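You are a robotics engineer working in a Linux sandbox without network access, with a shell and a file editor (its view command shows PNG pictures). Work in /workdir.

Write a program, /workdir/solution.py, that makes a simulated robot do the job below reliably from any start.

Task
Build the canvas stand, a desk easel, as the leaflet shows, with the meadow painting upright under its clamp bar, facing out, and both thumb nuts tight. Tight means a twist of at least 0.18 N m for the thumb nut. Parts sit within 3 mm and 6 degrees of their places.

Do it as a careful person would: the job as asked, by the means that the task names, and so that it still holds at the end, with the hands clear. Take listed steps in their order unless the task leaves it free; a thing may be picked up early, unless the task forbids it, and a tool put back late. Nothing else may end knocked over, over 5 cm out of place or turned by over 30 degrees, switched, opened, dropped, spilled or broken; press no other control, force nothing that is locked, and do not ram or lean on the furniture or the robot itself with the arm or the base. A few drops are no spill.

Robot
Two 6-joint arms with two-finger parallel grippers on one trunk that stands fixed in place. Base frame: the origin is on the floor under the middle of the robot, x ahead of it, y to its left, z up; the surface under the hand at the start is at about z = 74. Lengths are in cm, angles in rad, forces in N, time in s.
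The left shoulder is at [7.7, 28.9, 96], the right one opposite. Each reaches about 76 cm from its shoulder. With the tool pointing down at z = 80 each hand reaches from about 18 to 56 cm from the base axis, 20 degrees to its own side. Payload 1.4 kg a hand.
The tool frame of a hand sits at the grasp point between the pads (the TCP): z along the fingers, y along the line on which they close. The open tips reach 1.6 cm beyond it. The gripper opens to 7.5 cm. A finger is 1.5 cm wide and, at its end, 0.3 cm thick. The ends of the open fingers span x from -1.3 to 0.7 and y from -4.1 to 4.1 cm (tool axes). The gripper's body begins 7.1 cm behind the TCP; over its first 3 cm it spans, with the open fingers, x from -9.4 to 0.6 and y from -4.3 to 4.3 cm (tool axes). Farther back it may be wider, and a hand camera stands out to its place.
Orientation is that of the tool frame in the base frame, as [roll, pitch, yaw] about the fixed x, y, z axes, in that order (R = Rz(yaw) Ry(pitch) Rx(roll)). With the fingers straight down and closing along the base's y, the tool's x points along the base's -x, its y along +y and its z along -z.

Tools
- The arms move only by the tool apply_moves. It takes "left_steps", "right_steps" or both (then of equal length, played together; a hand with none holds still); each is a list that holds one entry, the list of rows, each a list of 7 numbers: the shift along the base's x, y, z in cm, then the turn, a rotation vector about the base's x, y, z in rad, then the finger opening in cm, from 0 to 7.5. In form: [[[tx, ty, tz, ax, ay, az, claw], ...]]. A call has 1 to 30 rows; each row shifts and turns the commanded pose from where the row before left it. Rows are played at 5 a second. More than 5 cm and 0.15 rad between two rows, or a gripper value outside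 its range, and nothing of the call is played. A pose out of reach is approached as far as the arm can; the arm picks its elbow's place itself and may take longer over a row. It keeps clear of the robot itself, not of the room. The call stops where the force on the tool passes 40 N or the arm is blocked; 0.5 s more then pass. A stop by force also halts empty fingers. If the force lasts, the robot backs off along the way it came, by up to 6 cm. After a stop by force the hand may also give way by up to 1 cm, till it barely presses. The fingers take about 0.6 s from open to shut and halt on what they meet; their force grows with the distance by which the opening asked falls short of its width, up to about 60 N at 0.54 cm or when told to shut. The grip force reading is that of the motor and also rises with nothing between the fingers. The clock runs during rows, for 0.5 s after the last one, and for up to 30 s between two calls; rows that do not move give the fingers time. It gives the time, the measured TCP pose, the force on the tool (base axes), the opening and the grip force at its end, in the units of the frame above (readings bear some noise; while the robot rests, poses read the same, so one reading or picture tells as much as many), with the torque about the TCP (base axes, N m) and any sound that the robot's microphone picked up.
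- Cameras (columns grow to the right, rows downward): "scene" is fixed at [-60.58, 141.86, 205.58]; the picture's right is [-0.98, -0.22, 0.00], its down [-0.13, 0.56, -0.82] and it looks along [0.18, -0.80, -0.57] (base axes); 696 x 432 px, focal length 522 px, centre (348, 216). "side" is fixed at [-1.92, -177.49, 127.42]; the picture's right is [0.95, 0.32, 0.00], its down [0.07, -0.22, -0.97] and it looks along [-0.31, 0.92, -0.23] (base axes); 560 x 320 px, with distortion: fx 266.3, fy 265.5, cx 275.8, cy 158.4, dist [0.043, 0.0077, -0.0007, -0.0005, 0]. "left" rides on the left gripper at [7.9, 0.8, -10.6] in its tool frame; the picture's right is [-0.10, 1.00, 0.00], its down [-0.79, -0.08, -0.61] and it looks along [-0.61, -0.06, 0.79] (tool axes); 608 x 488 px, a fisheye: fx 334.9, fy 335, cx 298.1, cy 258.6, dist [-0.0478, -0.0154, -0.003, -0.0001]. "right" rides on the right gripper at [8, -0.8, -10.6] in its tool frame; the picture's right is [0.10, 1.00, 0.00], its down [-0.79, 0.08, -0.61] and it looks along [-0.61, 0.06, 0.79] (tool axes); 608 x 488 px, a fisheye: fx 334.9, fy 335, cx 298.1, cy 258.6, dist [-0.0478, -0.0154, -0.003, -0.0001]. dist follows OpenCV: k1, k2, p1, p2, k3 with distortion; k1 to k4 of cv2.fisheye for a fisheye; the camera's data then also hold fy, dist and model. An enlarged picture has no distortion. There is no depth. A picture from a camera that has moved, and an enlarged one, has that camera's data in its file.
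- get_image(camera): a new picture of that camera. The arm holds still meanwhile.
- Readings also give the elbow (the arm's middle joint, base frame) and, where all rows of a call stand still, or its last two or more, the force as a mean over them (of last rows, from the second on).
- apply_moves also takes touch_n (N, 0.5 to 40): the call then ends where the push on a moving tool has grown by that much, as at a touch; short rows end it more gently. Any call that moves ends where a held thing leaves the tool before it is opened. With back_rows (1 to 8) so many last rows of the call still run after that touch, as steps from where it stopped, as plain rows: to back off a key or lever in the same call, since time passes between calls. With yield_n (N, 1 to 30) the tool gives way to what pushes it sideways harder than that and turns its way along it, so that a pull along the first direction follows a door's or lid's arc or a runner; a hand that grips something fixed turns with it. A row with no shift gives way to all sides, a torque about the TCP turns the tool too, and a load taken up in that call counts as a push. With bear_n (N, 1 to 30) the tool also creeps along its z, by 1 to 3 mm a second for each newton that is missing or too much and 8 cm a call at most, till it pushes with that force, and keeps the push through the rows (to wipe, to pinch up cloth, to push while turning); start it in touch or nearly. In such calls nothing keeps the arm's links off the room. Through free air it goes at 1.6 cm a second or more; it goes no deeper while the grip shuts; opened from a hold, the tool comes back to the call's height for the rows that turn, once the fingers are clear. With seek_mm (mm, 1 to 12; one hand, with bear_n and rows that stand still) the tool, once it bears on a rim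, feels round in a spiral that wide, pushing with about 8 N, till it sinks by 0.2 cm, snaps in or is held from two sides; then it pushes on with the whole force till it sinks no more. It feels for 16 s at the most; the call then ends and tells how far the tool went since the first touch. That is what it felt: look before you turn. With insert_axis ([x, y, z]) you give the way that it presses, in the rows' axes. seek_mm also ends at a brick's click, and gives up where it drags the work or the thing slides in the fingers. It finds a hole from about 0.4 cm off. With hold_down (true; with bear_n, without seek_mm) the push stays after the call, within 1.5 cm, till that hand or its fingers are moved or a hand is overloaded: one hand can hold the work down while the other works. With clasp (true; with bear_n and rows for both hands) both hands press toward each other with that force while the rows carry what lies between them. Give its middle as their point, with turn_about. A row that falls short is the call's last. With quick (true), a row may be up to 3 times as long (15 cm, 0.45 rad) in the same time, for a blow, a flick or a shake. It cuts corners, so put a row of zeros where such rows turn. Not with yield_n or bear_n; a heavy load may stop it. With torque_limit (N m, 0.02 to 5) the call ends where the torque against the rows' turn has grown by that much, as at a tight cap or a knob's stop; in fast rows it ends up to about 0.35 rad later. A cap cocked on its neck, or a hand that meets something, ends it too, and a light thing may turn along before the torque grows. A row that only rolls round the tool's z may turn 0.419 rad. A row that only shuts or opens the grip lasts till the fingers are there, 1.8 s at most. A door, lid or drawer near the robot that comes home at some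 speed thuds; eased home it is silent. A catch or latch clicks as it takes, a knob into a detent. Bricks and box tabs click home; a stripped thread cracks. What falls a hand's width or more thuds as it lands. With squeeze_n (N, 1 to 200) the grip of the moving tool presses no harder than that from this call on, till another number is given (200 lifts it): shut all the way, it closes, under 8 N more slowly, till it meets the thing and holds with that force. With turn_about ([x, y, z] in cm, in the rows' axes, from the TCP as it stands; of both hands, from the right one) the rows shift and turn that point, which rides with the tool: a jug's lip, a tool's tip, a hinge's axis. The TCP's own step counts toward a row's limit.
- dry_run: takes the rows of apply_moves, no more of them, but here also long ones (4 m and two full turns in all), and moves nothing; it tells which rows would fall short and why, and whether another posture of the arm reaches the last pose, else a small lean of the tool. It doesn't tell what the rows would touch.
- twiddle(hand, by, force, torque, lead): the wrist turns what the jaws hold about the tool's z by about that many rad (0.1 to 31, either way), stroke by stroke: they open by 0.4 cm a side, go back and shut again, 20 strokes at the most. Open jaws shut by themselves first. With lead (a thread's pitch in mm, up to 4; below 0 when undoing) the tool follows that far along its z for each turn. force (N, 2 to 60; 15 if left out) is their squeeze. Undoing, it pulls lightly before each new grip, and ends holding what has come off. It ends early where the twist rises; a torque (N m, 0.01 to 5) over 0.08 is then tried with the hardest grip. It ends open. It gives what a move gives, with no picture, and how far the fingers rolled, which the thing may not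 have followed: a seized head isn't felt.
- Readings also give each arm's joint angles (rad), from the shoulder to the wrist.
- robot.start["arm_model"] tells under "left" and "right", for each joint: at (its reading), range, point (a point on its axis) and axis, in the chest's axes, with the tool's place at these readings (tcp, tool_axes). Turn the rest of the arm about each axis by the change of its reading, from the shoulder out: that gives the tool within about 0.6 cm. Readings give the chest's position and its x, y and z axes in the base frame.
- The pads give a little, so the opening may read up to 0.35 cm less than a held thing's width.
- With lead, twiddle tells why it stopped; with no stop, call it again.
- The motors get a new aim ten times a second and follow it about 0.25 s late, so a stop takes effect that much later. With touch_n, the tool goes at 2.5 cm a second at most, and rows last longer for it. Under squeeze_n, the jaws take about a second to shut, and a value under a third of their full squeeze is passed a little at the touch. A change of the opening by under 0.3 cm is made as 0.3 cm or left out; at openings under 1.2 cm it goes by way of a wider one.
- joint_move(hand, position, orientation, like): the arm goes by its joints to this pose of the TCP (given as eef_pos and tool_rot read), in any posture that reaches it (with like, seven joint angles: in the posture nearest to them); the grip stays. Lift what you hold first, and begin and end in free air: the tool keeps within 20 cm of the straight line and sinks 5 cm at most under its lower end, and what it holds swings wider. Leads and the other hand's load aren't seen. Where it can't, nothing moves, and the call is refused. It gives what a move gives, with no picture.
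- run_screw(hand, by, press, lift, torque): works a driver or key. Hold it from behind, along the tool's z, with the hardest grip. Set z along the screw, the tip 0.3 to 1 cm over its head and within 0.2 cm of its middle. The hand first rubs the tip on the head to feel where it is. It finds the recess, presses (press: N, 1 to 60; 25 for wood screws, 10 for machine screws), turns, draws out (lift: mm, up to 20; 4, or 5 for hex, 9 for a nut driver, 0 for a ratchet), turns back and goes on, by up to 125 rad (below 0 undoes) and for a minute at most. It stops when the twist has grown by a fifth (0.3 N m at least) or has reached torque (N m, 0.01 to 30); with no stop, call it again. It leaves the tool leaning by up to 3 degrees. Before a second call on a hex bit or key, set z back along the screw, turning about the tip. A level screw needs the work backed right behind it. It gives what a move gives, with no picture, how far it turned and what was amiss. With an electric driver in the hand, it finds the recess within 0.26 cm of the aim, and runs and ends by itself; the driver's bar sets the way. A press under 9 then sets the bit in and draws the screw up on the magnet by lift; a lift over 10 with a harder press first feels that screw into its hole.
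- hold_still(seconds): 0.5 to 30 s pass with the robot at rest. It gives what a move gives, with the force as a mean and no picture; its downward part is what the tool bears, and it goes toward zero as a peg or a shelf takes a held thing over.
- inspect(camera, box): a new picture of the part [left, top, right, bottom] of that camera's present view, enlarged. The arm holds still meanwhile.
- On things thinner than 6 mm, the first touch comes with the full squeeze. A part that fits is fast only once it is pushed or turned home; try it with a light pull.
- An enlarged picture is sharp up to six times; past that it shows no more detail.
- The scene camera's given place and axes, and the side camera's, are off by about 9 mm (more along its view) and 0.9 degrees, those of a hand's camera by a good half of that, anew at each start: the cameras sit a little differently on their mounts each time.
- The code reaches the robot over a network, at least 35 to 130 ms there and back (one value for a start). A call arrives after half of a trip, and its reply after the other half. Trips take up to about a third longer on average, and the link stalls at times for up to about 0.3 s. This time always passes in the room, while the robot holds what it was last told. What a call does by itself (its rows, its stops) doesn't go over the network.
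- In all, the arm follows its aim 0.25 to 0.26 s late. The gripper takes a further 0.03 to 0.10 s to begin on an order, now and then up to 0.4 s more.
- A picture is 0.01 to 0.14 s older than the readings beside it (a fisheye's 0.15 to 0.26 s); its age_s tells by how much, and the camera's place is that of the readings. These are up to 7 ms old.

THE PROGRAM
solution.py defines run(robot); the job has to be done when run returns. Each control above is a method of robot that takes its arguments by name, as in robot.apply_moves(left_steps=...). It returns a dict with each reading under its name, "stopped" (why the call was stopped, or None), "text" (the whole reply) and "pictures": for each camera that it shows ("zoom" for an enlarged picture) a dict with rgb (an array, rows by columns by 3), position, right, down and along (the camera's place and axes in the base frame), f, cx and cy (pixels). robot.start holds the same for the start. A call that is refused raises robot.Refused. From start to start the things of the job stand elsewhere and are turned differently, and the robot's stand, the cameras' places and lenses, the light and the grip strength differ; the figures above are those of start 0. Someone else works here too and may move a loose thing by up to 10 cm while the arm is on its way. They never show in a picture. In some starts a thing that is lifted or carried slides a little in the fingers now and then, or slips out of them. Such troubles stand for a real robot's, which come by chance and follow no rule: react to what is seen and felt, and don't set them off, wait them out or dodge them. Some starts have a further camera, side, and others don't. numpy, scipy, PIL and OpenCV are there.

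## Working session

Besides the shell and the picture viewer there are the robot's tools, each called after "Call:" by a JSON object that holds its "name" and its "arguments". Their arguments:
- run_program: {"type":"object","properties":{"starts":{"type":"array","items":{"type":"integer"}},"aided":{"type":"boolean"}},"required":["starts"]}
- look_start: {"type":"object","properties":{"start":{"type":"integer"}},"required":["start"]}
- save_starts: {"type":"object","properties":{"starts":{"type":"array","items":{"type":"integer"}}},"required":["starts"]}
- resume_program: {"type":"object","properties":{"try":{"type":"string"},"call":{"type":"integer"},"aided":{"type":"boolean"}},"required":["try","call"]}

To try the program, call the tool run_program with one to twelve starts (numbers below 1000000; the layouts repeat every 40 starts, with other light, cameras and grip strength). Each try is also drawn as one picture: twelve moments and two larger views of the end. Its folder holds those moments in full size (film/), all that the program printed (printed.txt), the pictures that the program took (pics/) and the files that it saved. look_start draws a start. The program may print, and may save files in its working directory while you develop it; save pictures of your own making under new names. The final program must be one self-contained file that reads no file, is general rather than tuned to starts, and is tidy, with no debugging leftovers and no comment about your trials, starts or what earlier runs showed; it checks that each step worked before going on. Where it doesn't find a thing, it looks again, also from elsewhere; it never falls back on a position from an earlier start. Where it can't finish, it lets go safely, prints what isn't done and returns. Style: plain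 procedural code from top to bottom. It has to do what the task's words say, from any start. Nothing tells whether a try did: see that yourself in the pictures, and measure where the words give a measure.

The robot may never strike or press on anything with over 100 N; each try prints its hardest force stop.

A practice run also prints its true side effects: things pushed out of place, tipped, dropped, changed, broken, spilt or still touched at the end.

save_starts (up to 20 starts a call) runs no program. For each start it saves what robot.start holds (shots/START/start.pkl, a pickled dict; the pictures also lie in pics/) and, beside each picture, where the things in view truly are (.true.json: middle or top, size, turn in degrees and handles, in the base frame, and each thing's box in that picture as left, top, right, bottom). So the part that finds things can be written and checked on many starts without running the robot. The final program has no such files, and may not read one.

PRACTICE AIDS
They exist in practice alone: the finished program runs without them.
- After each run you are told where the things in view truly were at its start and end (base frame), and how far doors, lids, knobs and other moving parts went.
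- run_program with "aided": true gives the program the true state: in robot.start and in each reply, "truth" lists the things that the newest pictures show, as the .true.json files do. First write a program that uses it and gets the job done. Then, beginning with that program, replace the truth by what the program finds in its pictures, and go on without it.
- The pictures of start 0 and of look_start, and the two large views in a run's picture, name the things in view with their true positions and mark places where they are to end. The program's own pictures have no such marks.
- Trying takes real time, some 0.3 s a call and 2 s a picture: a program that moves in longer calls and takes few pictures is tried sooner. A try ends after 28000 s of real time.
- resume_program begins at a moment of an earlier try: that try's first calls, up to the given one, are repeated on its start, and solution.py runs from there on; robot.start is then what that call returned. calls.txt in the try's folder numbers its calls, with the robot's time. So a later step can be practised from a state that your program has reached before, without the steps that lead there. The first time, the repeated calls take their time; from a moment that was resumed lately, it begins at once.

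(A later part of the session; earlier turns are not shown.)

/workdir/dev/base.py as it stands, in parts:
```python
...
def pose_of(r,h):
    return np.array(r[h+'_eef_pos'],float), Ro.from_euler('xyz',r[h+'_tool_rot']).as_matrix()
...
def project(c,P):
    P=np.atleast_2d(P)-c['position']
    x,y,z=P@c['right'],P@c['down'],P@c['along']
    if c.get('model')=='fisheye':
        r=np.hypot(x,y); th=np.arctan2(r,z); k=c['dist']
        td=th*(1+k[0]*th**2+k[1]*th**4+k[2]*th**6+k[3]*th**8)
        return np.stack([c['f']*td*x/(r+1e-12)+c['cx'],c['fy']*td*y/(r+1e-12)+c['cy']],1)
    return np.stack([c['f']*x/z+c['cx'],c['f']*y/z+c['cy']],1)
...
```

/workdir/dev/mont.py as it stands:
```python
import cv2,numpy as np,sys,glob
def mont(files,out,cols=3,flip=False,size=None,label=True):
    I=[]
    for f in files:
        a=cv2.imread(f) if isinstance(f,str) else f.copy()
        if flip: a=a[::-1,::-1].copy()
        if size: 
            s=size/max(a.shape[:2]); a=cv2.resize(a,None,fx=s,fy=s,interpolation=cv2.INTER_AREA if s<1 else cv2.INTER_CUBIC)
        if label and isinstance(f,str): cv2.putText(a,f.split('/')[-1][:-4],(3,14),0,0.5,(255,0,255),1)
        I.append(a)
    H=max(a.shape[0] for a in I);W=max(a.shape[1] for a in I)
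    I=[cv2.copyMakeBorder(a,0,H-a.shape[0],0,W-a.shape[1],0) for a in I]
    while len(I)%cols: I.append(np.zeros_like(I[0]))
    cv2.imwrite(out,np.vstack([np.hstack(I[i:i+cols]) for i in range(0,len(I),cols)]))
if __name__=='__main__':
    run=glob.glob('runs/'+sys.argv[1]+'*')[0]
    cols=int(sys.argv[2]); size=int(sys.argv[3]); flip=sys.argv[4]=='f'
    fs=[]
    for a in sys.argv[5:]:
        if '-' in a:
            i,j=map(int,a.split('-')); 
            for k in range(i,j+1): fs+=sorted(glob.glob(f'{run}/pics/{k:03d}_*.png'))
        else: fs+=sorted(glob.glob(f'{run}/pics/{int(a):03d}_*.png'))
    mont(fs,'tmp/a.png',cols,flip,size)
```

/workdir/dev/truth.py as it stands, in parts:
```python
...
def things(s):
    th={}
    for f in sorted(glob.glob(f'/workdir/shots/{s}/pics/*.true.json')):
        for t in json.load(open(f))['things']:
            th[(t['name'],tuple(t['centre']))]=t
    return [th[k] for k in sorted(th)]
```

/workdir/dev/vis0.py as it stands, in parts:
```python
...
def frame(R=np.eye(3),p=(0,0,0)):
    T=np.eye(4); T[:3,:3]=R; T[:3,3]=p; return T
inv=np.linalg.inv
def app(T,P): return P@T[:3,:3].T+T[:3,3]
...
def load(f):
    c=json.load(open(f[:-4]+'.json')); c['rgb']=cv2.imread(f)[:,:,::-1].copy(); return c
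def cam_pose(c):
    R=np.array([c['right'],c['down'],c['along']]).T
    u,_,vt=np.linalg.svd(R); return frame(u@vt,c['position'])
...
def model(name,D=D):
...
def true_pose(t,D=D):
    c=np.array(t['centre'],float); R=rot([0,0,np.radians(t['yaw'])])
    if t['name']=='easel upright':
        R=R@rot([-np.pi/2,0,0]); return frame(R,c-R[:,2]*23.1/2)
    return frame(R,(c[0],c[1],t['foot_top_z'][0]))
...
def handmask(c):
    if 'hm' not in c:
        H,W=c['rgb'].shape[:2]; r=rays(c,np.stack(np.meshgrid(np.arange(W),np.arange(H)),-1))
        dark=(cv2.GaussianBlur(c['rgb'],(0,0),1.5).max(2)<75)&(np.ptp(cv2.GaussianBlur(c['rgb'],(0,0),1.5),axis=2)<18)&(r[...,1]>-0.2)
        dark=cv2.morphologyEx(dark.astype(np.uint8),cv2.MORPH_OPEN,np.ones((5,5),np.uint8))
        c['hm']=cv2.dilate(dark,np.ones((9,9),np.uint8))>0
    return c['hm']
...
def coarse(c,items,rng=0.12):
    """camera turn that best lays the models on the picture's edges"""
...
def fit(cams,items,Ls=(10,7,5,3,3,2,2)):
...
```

```bash
cd /workdir; head -c 2500 runs/007_start11/printed.txt | tail -c 1900; python3 -c "
import sys,glob; sys.path.insert(0,'dev')
from mont import mont
f=sorted(glob.glob('runs/007_start11/pics/*t.png'))[2:]
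mont([f[i] for i in (0,1,2,3,4,6,9,11,13)],'tmp/a.png',cols=3)
"
```

```text
left joints allow a turn about the tool's z of: [0.873, -3.491]
chest position: [0.01, -0.01, 96.0]
chest axes: [[1.0, 0.0, 0.0], [0.0, 1.0, 0.0], [0.0, 0.0, 1.0]]
0 0.0 44.4
1.2 1.21 0.0
2.5 2.51 0.0
5 4.99 0.0
7.5 7.5 0.1
3.6 57.9 [-3.9, -2.9, 1.2]
clock: 55.7
left_eef_pos: [30.14, 29.99, 100.15]
left_tool_rot: [-3.131, 0.005, 3.138]
left_ft_force: [-0.7, 0.4, -0.1]
left_mean force: [-0.57, -0.11, -0.11]
left_wrist_torque: [-0.03, 0.0, -0.02]
left_grip_width: 7.5
left_grasp_force: 0.0
left_joint angles: [-0.003, 0.047, 0.0, 1.691, 1.398, 1.56, -0.009]
left_elbow: [9.19, 30.02, 122.4]
right_eef_pos: [47.33, -5.49, 82.44]
right_tool_rot: [-3.112, 0.292, -3.086]
right_ft_force: [4.1, 1.9, -6.1]
right_mean force: [4.26, 2.92, -6.67]
right_wrist_torque: [-0.28, -0.16, -0.02]
right_grip_width: 3.56
right_grasp_force: 58.1
right_joint angles: [0.55, 0.841, 0.0, 1.241, 0.813, 1.733, 0.478]
right_elbow: [24.49, -18.71, 113.61]
right joints allow a turn about the tool's z of: [1.571, -2.618]
chest position: [0.02, -0.01, 96.0]
chest axes: [[1.0, 0.0, -0.0001], [0.0, 1.0, 0.0], [0.0001, 0.0, 1.0]]
[{'name': 'easel base', 'centre': [44.9, -0.4, 79.8], 'size': [22.0, 17.0, 6.5], 'yaw': -86.0, 'tilt': 4, 'foot_top_z': [75.7, 83.9]}]
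clock: 59.8
left_eef_pos: [30.14, 29.99, 100.15]
left_tool_rot: [-3.133, 0.005, 3.138]
left_ft_force: [-0.7, -0.3, -0.6]
left_mean force: [-0.76, -0.25, -0.15]
left_wrist_torque: [-0.03, -0.02, 0.0]
left_grip_width: 7.5
left_grasp_force: 0.0
left_joint angles: [-0.005, 0.047, 0.0, 1.691, 1.398, 1.56, -0.009]
left_elbow: [9.19, 30.02, 122.4]
right_eef_pos: [41.98, -7.45, 82.43]
right_tool_rot: [-3.105, 0.302, 2.414]
right_ft_force: [3.8, 2.2, -7.7]
right_mean force: [3.64, 2.1, -6.54]
right_wrist_torque: [-0.22, 0.11, -0.01]
right_grip_width: 3.56
right_grasp_force: 57.5
right_joint angles: [0.581, 0.702, 0.0, 1.482, 0.916, 1.873, 1.309]
right_elbow: 
```

View /workdir/tmp/a.png

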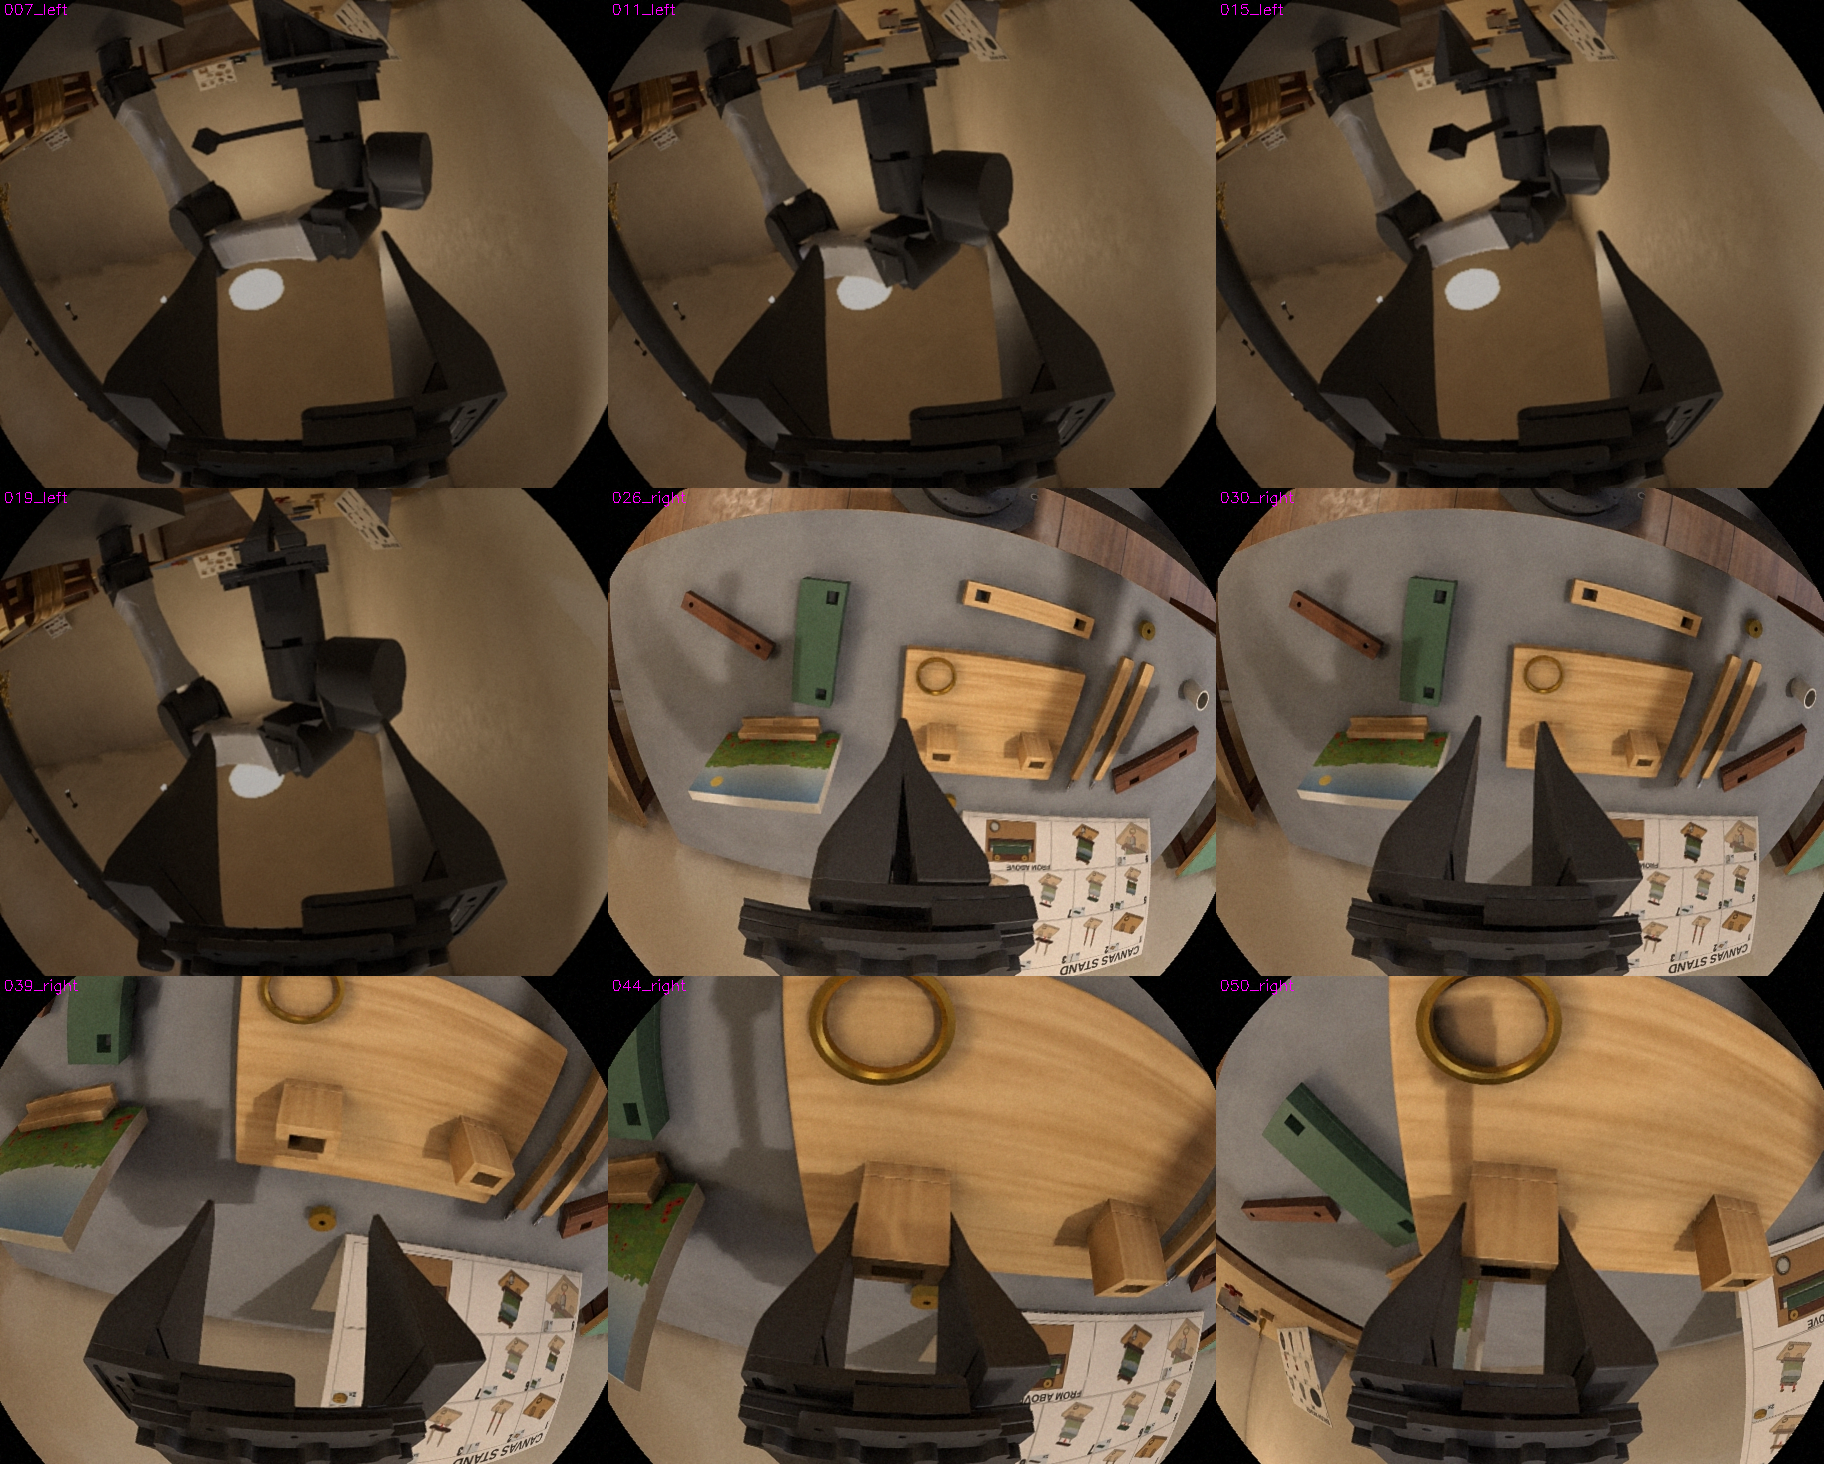

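```bash
cd /workdir; cat > dev/f1.py <<'EOF'
import sys; sys.path.insert(0,'dev')
from bundle import *
from base import pose_of
log=[e for e in pickle.load(open('runs/007_start11/log.pkl','rb')) if e['tag']=='finger']
out=[]
TH=np.radians(np.arange(26,80,0.1)); Y=np.arange(-0.8,0.8,0.002)
for e in log:
    c=e['cam']; p,R=pose_of(e['read'],'right'); X=inv(frame(R,p))@cam_pose(c)
    d=np.stack([-np.sin(TH)[:,None]+0*Y,Y+0*TH[:,None],np.cos(TH)[:,None]+0*Y],-1)
    uv=project(c,d@X[:3,:3]).astype(np.float32)
    im=cv2.remap(c['rgb'],uv[...,0],uv[...,1],cv2.INTER_CUBIC)
    im=(255*(im/255.)**0.55).astype(np.uint8)[:,:,::-1].copy()
    for a in range(30,80,5): cv2.putText(im,str(a),(0,int((a-26)*10)+4),0,.4,(255,0,255)); cv2.line(im,(20,(a-26)*10),(30,(a-26)*10),(255,0,255))
    out.append(im); print(X[:3,3])
mont([out[i] for i in (0,2,3,4)],'tmp/a.png',2)
EOF
python3 dev/f1.py
```

```text
[  8.02  -0.84 -10.6 ]
[  7.99  -0.83 -10.64]
[  8.    -0.83 -10.64]
[  8.    -0.83 -10.64]
[  8.01  -0.83 -10.64]
```

View /workdir/tmp/a.png

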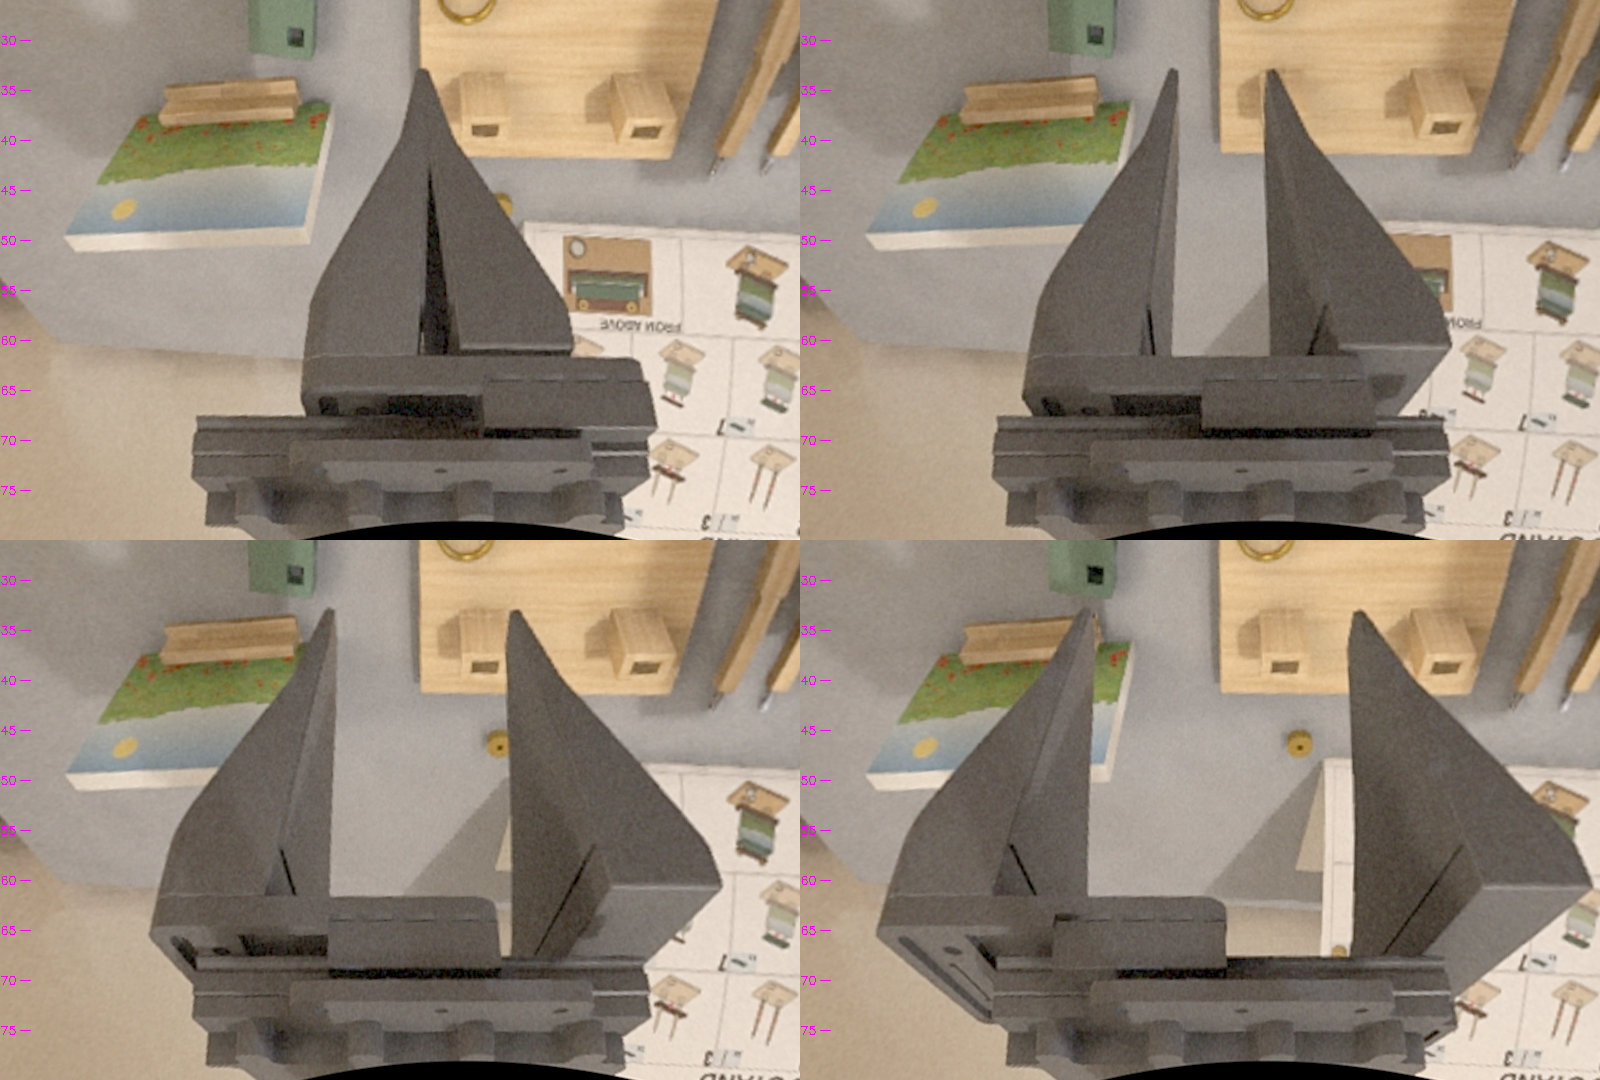

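```bash
cd /workdir; cat > dev/f2.py <<'EOF'
import sys; sys.path.insert(0,'dev')
from bundle import *
from base import pose_of
log=[e for e in pickle.load(open('runs/007_start11/log.pkl','rb')) if e['tag']=='finger']
ths=np.array([33.6,35,37,39,41,44,47,50,53,56,59]); TH=np.radians(ths); Y=np.arange(-0.8,0.85,0.001)
# rough edge places (panel px) at theta 33.6, 40, 56, 60 for w=2.5,5,7.5
rough={'LO':[[366,338,242,232],[322,285,174,162],[279,235,106,90]],'LI':[[378,378,373,372],[335,335,332,331],[292,292,289,288]],
       'RI':[[466,465,469,470],[509,507,511,512],[553,548,552,553]],'RO':[[480,510,632,649],[523,563,702,720],[568,614,768,788]]}
E={}
for k,e in enumerate(log[2:]):
    c=e['cam']; p,R=pose_of(e['read'],'right'); X=inv(frame(R,p))@cam_pose(c)
    d=np.stack([-np.sin(TH)[:,None]+0*Y,Y+0*TH[:,None],np.cos(TH)[:,None]+0*Y],-1)
    uv=project(c,d@X[:3,:3]).astype(np.float32)
    im=cv2.remap(cv2.GaussianBlur(c['rgb'].astype(np.float32),(0,0),.8),uv[...,0],uv[...,1],cv2.INTER_CUBIC).sum(2)
    g=np.gradient(cv2.blur(im,(3,1)),axis=1)
    for n,s in (('LO',-1),('LI',1),('RI',-1),('RO',1)):
        u0=2*np.interp(ths,[33.6,40,56,60],rough[n][k]); u=np.arange(len(Y))
        E.setdefault(n,[]).append(Y[(s*g*(np.abs(u-u0[:,None])<22)).argmax(1)])
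w=np.array([2.51,4.99,7.5]); c0=X[:3,3]
for n in E:
    s=-1 if n[0]=='L' else 1; A=np.array(E[n]); sl,ic=np.polyfit(s*w/2,A,1); rho=1/sl
    print(n); print(np.c_[ths,c0[0]-rho*np.sin(TH),s*(ic*rho+c0[1]),c0[2]+rho*np.cos(TH)].T)
EOF
python3 dev/f2.py
```

```text
LO
[[33.6  35.   37.   39.   41.   44.   47.   50.   53.   56.   59.  ]
 [ 0.3   0.24  0.35  0.32  0.03  0.45  0.38  0.49  0.38  0.32  0.29]
 [ 0.54  0.66  0.86  0.9   1.3   1.47  1.83  2.08  2.4   2.58  2.6 ]
 [ 0.96  0.46 -0.47 -1.14 -1.46 -2.81 -3.52 -4.33 -4.89 -5.46 -6.01]]
LI
[[33.6  35.   37.   39.   41.   44.   47.   50.   53.   56.   59.  ]
 [-0.3   0.36 -2.2  -0.52 -1.61 -2.12 -2.59 -3.1  -3.57 -4.15 -4.72]
 [ 0.26  0.12  0.43  0.12  0.21  0.22  0.26  0.29  0.31  0.38  0.42]
 [ 1.88  0.28  2.91 -0.11  0.43 -0.15 -0.75 -1.32 -1.92 -2.44 -3.  ]]
RI
[[33.6  35.   37.   39.   41.   44.   47.   50.   53.   56.   59.  ]
 [ 0.03 -0.4  -1.03 -1.39 -1.61 -2.06 -2.59 -3.1  -3.64 -4.15 -4.72]
 [-0.2  -0.2  -0.18 -0.18 -0.22 -0.24 -0.2  -0.17 -0.12 -0.08 -0.03]
 [ 1.37  1.38  1.36  0.97  0.43 -0.21 -0.75 -1.32 -1.86 -2.44 -3.  ]]
RO
[[33.6  35.   37.   39.   41.   44.   47.   50.   53.   56.   59.  ]
 [ 0.21  0.15  0.15  0.32  0.22  0.24  0.25  0.31  0.72  0.35  0.27]
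 [ 0.14  0.29  0.44  0.51  0.79  1.16  1.5   1.79  1.8   2.33  2.41]
 [ 1.1   0.59 -0.21 -1.14 -1.68 -2.6  -3.4  -4.18 -5.14 -5.48 -5.99]]
```

```bash
cd /workdir; cat > dev/c1.py <<'EOF'
import sys; sys.path.insert(0,'dev')
from bundle import *
D3,_,_,_=pickle.load(open('tmp/b006.pkl','rb'))
D3.update(bt=2.0,tilt=0.1745,sy=2.7,sz=6.2,hw=2.1,hd=1.3,ul=12,ut=20.7,us=23.1,uw=1.4,lt=1.4,lh=2.1,ll=.68,ly=1.28,lw=2.1,ld=1.3,kw=1.5,kd=1.3,cy=1.2,cw=1.5,cd=1.3,nh=.4,ci=1.52)
res={}
for s in range(int(sys.argv[1]),40,2):
    st=pickle.load(open(f'shots/{s}/start.pkl','rb')); TH=[t for t in things(s) if model(t['name'])]
    W=[(model(t['name'],D3),true_pose(t)) for t in TH]
    for h in ('left','right'):
        c=dict(st['pictures'][h]); C=cam_pose(c); items=[(m,inv(C)@T) for m,T in W]
        X0=coarse(c,items,0.15); items=[(m,X0@T) for m,T in items]
        X,er,fr,n=fit([c],items,(16,12,10,7,5,3,3,2)); C1=C@inv(X@X0); res[s,h]=(C1,fr,n)
pickle.dump(res,open(f'tmp/startcams{sys.argv[1]}.pkl','wb'))
EOF
export OMP_NUM_THREADS=1 OPENBLAS_NUM_THREADS=1; (python3 dev/c1.py 0 & python3 dev/c1.py 1; wait)
cat > dev/c2.py <<'EOF'
import sys; sys.path.insert(0,'dev')
from bundle import *
res={**pickle.load(open('tmp/startcams0.pkl','rb')),**pickle.load(open('tmp/startcams1.pkl','rb'))}
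S={}; edges={}; errs=[]
SK={'easel base':[(x,y,2) for x in(-9,-4,0,3) for y in(-7,-4,-1)],'easel upright':[(0,0,z) for z in range(2,20,2)],'easel ledge':[(x,-.5,1.2) for x in range(-8,9,2)],'back rail':[(x,0,1.5) for x in range(-4,5)],'clamp bar':[(x,-1,1.8) for x in range(-6,7,2)],'head rail':[(x,0,1) for x in range(-4,5)],'thumb nut':[(.8,0,1.3),(-.8,0,1.3),(0,.8,1.3),(0,-.8,1.3)],'small brush cup':[(1.7*np.cos(a),1.7*np.sin(a),4.2) for a in range(6)],'poppy meadow painting':[(x,-.8,4.5) for x in range(-7,8,2)],'sky':[(x,-.8,11.5) for x in range(-7,3,2)]}
grays=[]
for (s,h),(C,fr,n) in sorted(res.items()):
    st=pickle.load(open(f'shots/{s}/start.pkl','rb')); c=st['pictures'][h]; C0=cam_pose(c)
    if fr<0.65: print('bad',s,h,fr,n); continue
    errs.append(np.r_[np.degrees(Ro.from_matrix(C[:3,:3]@C0[:3,:3].T).magnitude()),C[:3,3]-C0[:3,3]])
    L=np.log(cv2.GaussianBlur(c['rgb'],(0,0),1).astype(np.float32)+6); F=np.dstack([L[...,1],L[...,0]-L[...,1],L[...,1]-L[...,2]])
    def samp(P):
        u=np.round(project(c,app(inv(C),P))).astype(int); ok=(u[:,0]>30)&(u[:,0]<578)&(u[:,1]>10)&(u[:,1]<480); ok[ok]&=~handmask(c)[u[ok,1],u[ok,0]]; return F[u[ok,1],u[ok,0]],ok
    G=np.stack(np.meshgrid(np.arange(40,60,.5),np.arange(-45,45,.5),[74.]),-1).reshape(-1,3); f,_=samp(G); g=np.median(f,0)
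    for _ in range(5): g=np.median(f[np.linalg.norm(f[:,1:]-g[1:],axis=1)<.12],0)
    grays.append(g); S.setdefault('table',[]).append((f[np.linalg.norm(f[:,1:]-g[1:],axis=1)<.25]-g)[::50])
    for t in things(s):
        for k in [t['name']]+(['sky'] if 'paint' in t['name'] else []):
            if k in SK: S.setdefault(k,[]).append(samp(app(true_pose(t),np.array(SK[k],float)))[0]-g)
    xs=np.arange(8,50,.25); e=[]
    for y in np.arange(-45,46,3.):
        f,ok=samp(np.c_[xs,xs*0+y,xs*0+74]); gr=np.linalg.norm(f[:,1:]-g[1:],axis=1)<.12; x=xs[ok]
        k=[i for i in range(2,len(x)-8) if gr[i:i+8].all() and not gr[i-2:i].any()]
        if k: e.append((y,x[k[0]]))
    edges.setdefault(s,[]).extend(e)
for k,v in S.items():
    v=np.vstack(v); print(k,len(v),*[np.percentile(v[:,i],[3,15,50,85,97]) for i in range(3)])
print('gray',np.percentile(grays,[0,50,100],axis=0)); errs=np.array(errs); print('rot err',np.percentile(errs[:,0],[0,25,50,75,100]),'pos sd',errs[:,1:].std(0),errs[:,1:].mean(0))
o=''
for s,e in edges.items():
    e=np.array(e)
    if len(e)<4: continue
    best=max(((np.abs(e[:,1]-a-b*e[:,0])<.5).sum(),a,b) for a in np.arange(10,48,.25) for b in np.arange(-.15,.15,.01)); o+=f'{s}:{best[1]:.0f}/{best[2]:.2f} '
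print(o)
EOF
python3 dev/c2.py
```

```text
table 5154 [-0.66 -0.31 -0.01  0.1   0.9 ] [-0.1  -0.02  0.    0.05  0.11] [-0.14 -0.02  0.    0.08  0.17]
back rail 547 [-0.27 -0.08  0.23  0.3   1.19] [-0.01  0.17  0.21  0.27  0.3 ] [-0.    0.36  0.41  0.47  0.52]
clamp bar 316 [-0.78 -0.6  -0.28 -0.17  0.64] [-0.47 -0.26 -0.22 -0.17  0.02] [-0.19  0.18  0.25  0.29  0.32]
easel base 673 [-0.42 -0.17  0.21  0.31  1.19] [-0.    0.11  0.21  0.27  0.31] [0.   0.22 0.4  0.47 0.52]
easel ledge 458 [-1.11 -0.64 -0.53 -0.45 -0.36] [0.29 0.36 0.39 0.43 0.46] [0.13 0.24 0.29 0.35 0.43]
easel upright 1173 [-0.25  0.08  0.22  0.29  0.46] [0.06 0.17 0.2  0.22 0.26] [0.15 0.32 0.37 0.41 0.46]
head rail 408 [-0.99 -0.84 -0.66 -0.45  0.38] [0.09 0.31 0.44 0.47 0.49] [-0.09  0.2   0.4   0.46  0.49]
poppy meadow painting 311 [-0.84 -0.41 -0.29 -0.14  0.44] [-0.3  -0.22 -0.17 -0.07  0.1 ] [0.06 0.56 0.74 0.82 0.92]
sky 137 [-0.22 -0.08  0.    0.13  0.88] [-0.27 -0.19 -0.17 -0.12  0.04] [-0.29 -0.16 -0.12 -0.02  0.08]
small brush cup 252 [-0.12  0.13  0.29  0.4   0.49] [-0.2  -0.01  0.    0.02  0.06] [-0.34 -0.    0.02  0.05  0.08]
thumb nut 483 [-0.69 -0.53 -0.23  0.15  0.76] [-0.03  0.18  0.27  0.32  0.34] [0.25 0.67 0.89 1.05 1.18]
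gray [[ 3.95 -0.03 -0.03]
 [ 4.86  0.04  0.07]
 [ 5.16  0.36  0.53]]
rot err [0.75 2.27 3.26 4.06 6.6 ] pos sd [0.64 0.54 0.61] [-0.04  0.13  0.12]
0:18/0.01 1:18/0.00 2:32/0.00 3:22/0.00 4:22/0.00 5:32/0.00 6:28/0.00 7:28/0.00 8:27/-0.01 9:32/0.00 10:32/0.00 11:22/-0.01 12:22/0.00 13:27/0.00 14:28/0.00 15:38/0.00 16:16/0.04 17:37/0.00 18:22/-0.01 19:22/0.00 20:28/0.00 21:28/0.00 22:32/0.00 23:22/-0.01 24:22/0.00 25:22/0.00 26:32/0.00 27:32/0.00 28:28/-0.01 29:32/-0.01 30:28/0.00 31:28/0.00 32:22/0.00 33:22/0.00 34:33/-0.01 35:28/0.00 36:28/0.00 37:32/0.00 38:18/0.01 39:28/0.00 
```

```bash
cd /workdir && ls -la . dev runs tmp && cat dev/base.py && cat dev/kin.py
```

```text
.:
total 40
drwxr-xr-x  8 agent agent 4096 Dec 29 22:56 .
drwxr-xr-x 22 root  root  4096 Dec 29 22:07 ..
drwxr-xr-x  2 agent agent 4096 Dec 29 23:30 dev
drwxr-xr-x  2 agent agent 4096 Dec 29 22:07 pics
drwxr-xr-x  7 agent agent 4096 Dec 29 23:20 runs
drwxr-xr-x 42 agent agent 4096 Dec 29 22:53 shots
-rw-r--r--  1 agent agent 4686 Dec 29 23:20 solution.py
drwxr-xr-x  3 agent agent 4096 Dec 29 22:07 start0
drwxr-xr-x  2 agent agent 4096 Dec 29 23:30 tmp

dev:
total 80
drwxr-xr-x 2 agent agent  4096 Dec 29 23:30 .
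drwxr-xr-x 8 agent agent  4096 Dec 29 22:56 ..
-rw-r--r-- 1 agent agent  2793 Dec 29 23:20 base.py
-rw-r--r-- 1 agent agent  3416 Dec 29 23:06 bundle.py
-rw-r--r-- 1 agent agent   821 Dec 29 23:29 c1.py
-rw-r--r-- 1 agent agent  2720 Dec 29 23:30 c2.py
-rw-r--r-- 1 agent agent   823 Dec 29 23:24 f1.py
-rw-r--r-- 1 agent agent  1456 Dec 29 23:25 f2.py
-rw-r--r-- 1 agent agent  1280 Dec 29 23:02 kin.py
-rw-r--r-- 1 agent agent   830 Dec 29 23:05 m1.py
-rw-r--r-- 1 agent agent  1236 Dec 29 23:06 m2.py
-rw-r--r-- 1 agent agent   620 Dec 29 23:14 m3.py
-rw-r--r-- 1 agent agent  1387 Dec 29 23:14 m4.py
-rw-r--r-- 1 agent agent  1348 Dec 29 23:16 m5.py
-rw-r--r-- 1 agent agent  2054 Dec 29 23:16 m6.py
-rw-r--r-- 1 agent agent  1198 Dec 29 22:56 mont.py
-rw-r--r-- 1 agent agent   256 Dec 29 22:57 truth.py
-rw-r--r-- 1 agent agent 10066 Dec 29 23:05 vis0.py

runs:
total 28
drwxr-xr-x 7 agent agent 4096 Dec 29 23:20 .
drwxr-xr-x 8 agent agent 4096 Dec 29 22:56 ..
drwxr-xr-x 4 agent agent 4096 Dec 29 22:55 003_start0
drwxr-xr-x 4 agent agent 4096 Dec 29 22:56 004_start0
drwxr-xr-x 4 agent agent 4096 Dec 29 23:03 005_start0
drwxr-xr-x 4 agent agent 4096 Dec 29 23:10 006_start11
drwxr-xr-x 4 agent agent 4096 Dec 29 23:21 007_start11

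tmp:
total 10424
drwxr-xr-x 2 agent agent    4096 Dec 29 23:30 .
drwxr-xr-x 8 agent agent    4096 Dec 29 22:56 ..
-rw-r--r-- 1 agent agent 2282884 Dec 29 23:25 a.png
-rw-r--r-- 1 agent agent    4976 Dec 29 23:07 b005.pkl
-rw-r--r-- 1 agent agent   14663 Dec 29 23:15 b006.pkl
-rw-r--r-- 1 agent agent    2676 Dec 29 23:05 cams005.pkl
-rw-r--r-- 1 agent agent 4026865 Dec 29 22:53 m0.png
-rw-r--r-- 1 agent agent 4188742 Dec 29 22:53 m1.png
-rw-r--r-- 1 agent agent   34758 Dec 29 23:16 rows_left.pkl
-rw-r--r-- 1 agent agent   75456 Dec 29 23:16 rows_right.pkl
-rw-r--r-- 1 agent agent    7744 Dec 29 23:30 startcams0.pkl
-rw-r--r-- 1 agent agent    7744 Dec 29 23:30 startcams1.pkl
import numpy as np, cv2, time, pickle
from scipy.spatial.transform import Rotation as Ro

def rot(v): return Ro.from_rotvec(np.asarray(v,float)).as_matrix()
def pose_of(r,h):
    return np.array(r[h+'_eef_pos'],float), Ro.from_euler('xyz',r[h+'_tool_rot']).as_matrix()
DOWN=np.diag([-1.,1,-1])
class Rig:
    def __init__(s,robot):
        s.robot=robot; s.last=robot.start
        s.cmd={h:pose_of(robot.start,h) for h in ('left','right')}
        s.claw={h:7.5 for h in ('left','right')}
    def go(s,h,p,R,claw=None,step=3.0,astep=0.12,rest=0,**kw):
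        p0,R0=s.cmd[h]
        if claw is not None: s.claw[h]=claw
        d=np.asarray(p,float)-p0; w=Ro.from_matrix(R@R0.T).as_rotvec()
        n=max(1,int(np.ceil(max(np.linalg.norm(d)/step,np.linalg.norm(w)/astep))))
        rows=[list(d/n)+list(w/n)+[s.claw[h]]]*n+[[0]*6+[s.claw[h]]]*rest
        for i in range(0,len(rows),30):
            r=s.robot.apply_moves(**{h+'_steps':[[[float(x) for x in q] for q in rows[i:i+30]]]},**kw)
            s.last=r
            if r['stopped']: print('STOP',r['stopped']); break
        s.cmd[h]=(np.asarray(p,float),R)
        return r
def project(c,P):
    P=np.atleast_2d(P)-c['position']
    x,y,z=P@c['right'],P@c['down'],P@c['along']
    if c.get('model')=='fisheye':
        r=np.hypot(x,y); th=np.arctan2(r,z); k=c['dist']
        td=th*(1+k[0]*th**2+k[1]*th**4+k[2]*th**6+k[3]*th**8)
        return np.stack([c['f']*td*x/(r+1e-12)+c['cx'],c['fy']*td*y/(r+1e-12)+c['cy']],1)
    return np.stack([c['f']*x/z+c['cx'],c['f']*y/z+c['cy']],1)
def zoom_at(robot,h,c,P,half):
    u,v=project(c,P)[0]
    return robot.inspect(camera=h,box=[int(u-half),int(v-half),int(u+half),int(v+half)])
LO=np.array([-2.583,-1.536,0.035,-1.536,-1.536,-2.059]); HI=np.array([3.019,2.059,3.054,1.536,1.536,2.059])
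R0=np.array([[0,0,1.],[0,1,0],[-1,0,0]])
def ik(h,p,R):
    M=np.diag([1,-1.,1]) if h=='left' else np.eye(3)
    p=M@np.asarray(p,float); R=M@R@M
    W=p-16.63*R[:,2]-4.4*R[:,0]-[6,-30,96]
    q1=np.arctan2(W[1],W[0]); A=rot([0,0,-q1])@R@R0.T
    be=-np.arcsin(np.clip(A[1,0],-1,1)); ph=np.arctan2(-A[2,0],A[0,0]); q7=np.arctan2(-A[1,2],A[1,1])
    r=np.hypot(W[0],W[1])-2-7.4*np.cos(ph); z=W[2]+7.4*np.sin(ph)
    L1,L2=26.4,25.224; ce=(r*r+z*z-L1*L1-L2*L2)/(2*L1*L2); e=np.arccos(np.clip(ce,-1,1))
    q2=np.arctan2(r,z)-np.arctan2(L2*np.sin(e),L1+L2*np.cos(e)); q4=e+0.2402
    q=np.array([q1,q2,q4,ph-(q2+q4-np.pi/2),be,q7])
    return q,min((q-LO).min(),(HI-q).min(),(L1+L2-np.hypot(r,z))/10)
def tool(z,x):
    z=np.array(z,float); z/=np.linalg.norm(z); x=np.array(x,float); x=x-z*(x@z); x/=np.linalg.norm(x)
    return np.array([x,np.cross(z,x),z]).T
def goto(g,h,p,R,claw=None,n=2,**kw):
    for i in range(n):
        g.cmd[h]=pose_of(g.last,h); r=g.go(h,p,R,claw,rest=1,**kw)
    return r
import numpy as np, pickle
from scipy.spatial.transform import Rotation as Ro
def rot(v): return Ro.from_rotvec(np.asarray(v,float)).as_matrix()
def fk(m,q,chest=np.array([0,0,96.])):
    R=np.eye(3); t=np.zeros(3)
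    for i in range(7):
        a=np.array(m['axis'][i]); 
        if not a.any(): continue
        a=a/np.linalg.norm(a); p=np.array(m['point'][i])
        Ri=rot(a*(q[i]-m['at'][i]))
        t=t+R@(p-Ri@p); R=R@Ri
    return R@np.array(m['tcp'])+t+chest, R@np.array(m['tool_axes']).T
def zero_model(m,q0):
    R=np.eye(3); t=np.zeros(3); out=[]
    for i in range(7):
        a=np.array(m['axis'][i]); 
        if not a.any(): continue
        a=a/np.linalg.norm(a); p=np.array(m['point'][i])
        out.append((R@p+t,R@a))
        Ri=rot(a*(q0[i]-m['at'][i]))
        t=t+R@(p-Ri@p); R=R@Ri
    return out,R@np.array(m['tcp'])+t, R@np.array(m['tool_axes']).T
if __name__=='__main__':
    np.set_printoptions(precision=3,suppress=True)
    for s in (0,5,10):
        st=pickle.load(open(f'/workdir/shots/{s}/start.pkl','rb'))
        for h in ('left','right'):
            m=st['arm_model'][h]
            o,p,R=zero_model(m,[0,0,0,np.pi/2,0,np.pi/2,0])
            print(s,h,[ (np.round(a,2).tolist(),np.round(b,2).tolist()) for a,b in o],p,R.round(3).tolist())
```

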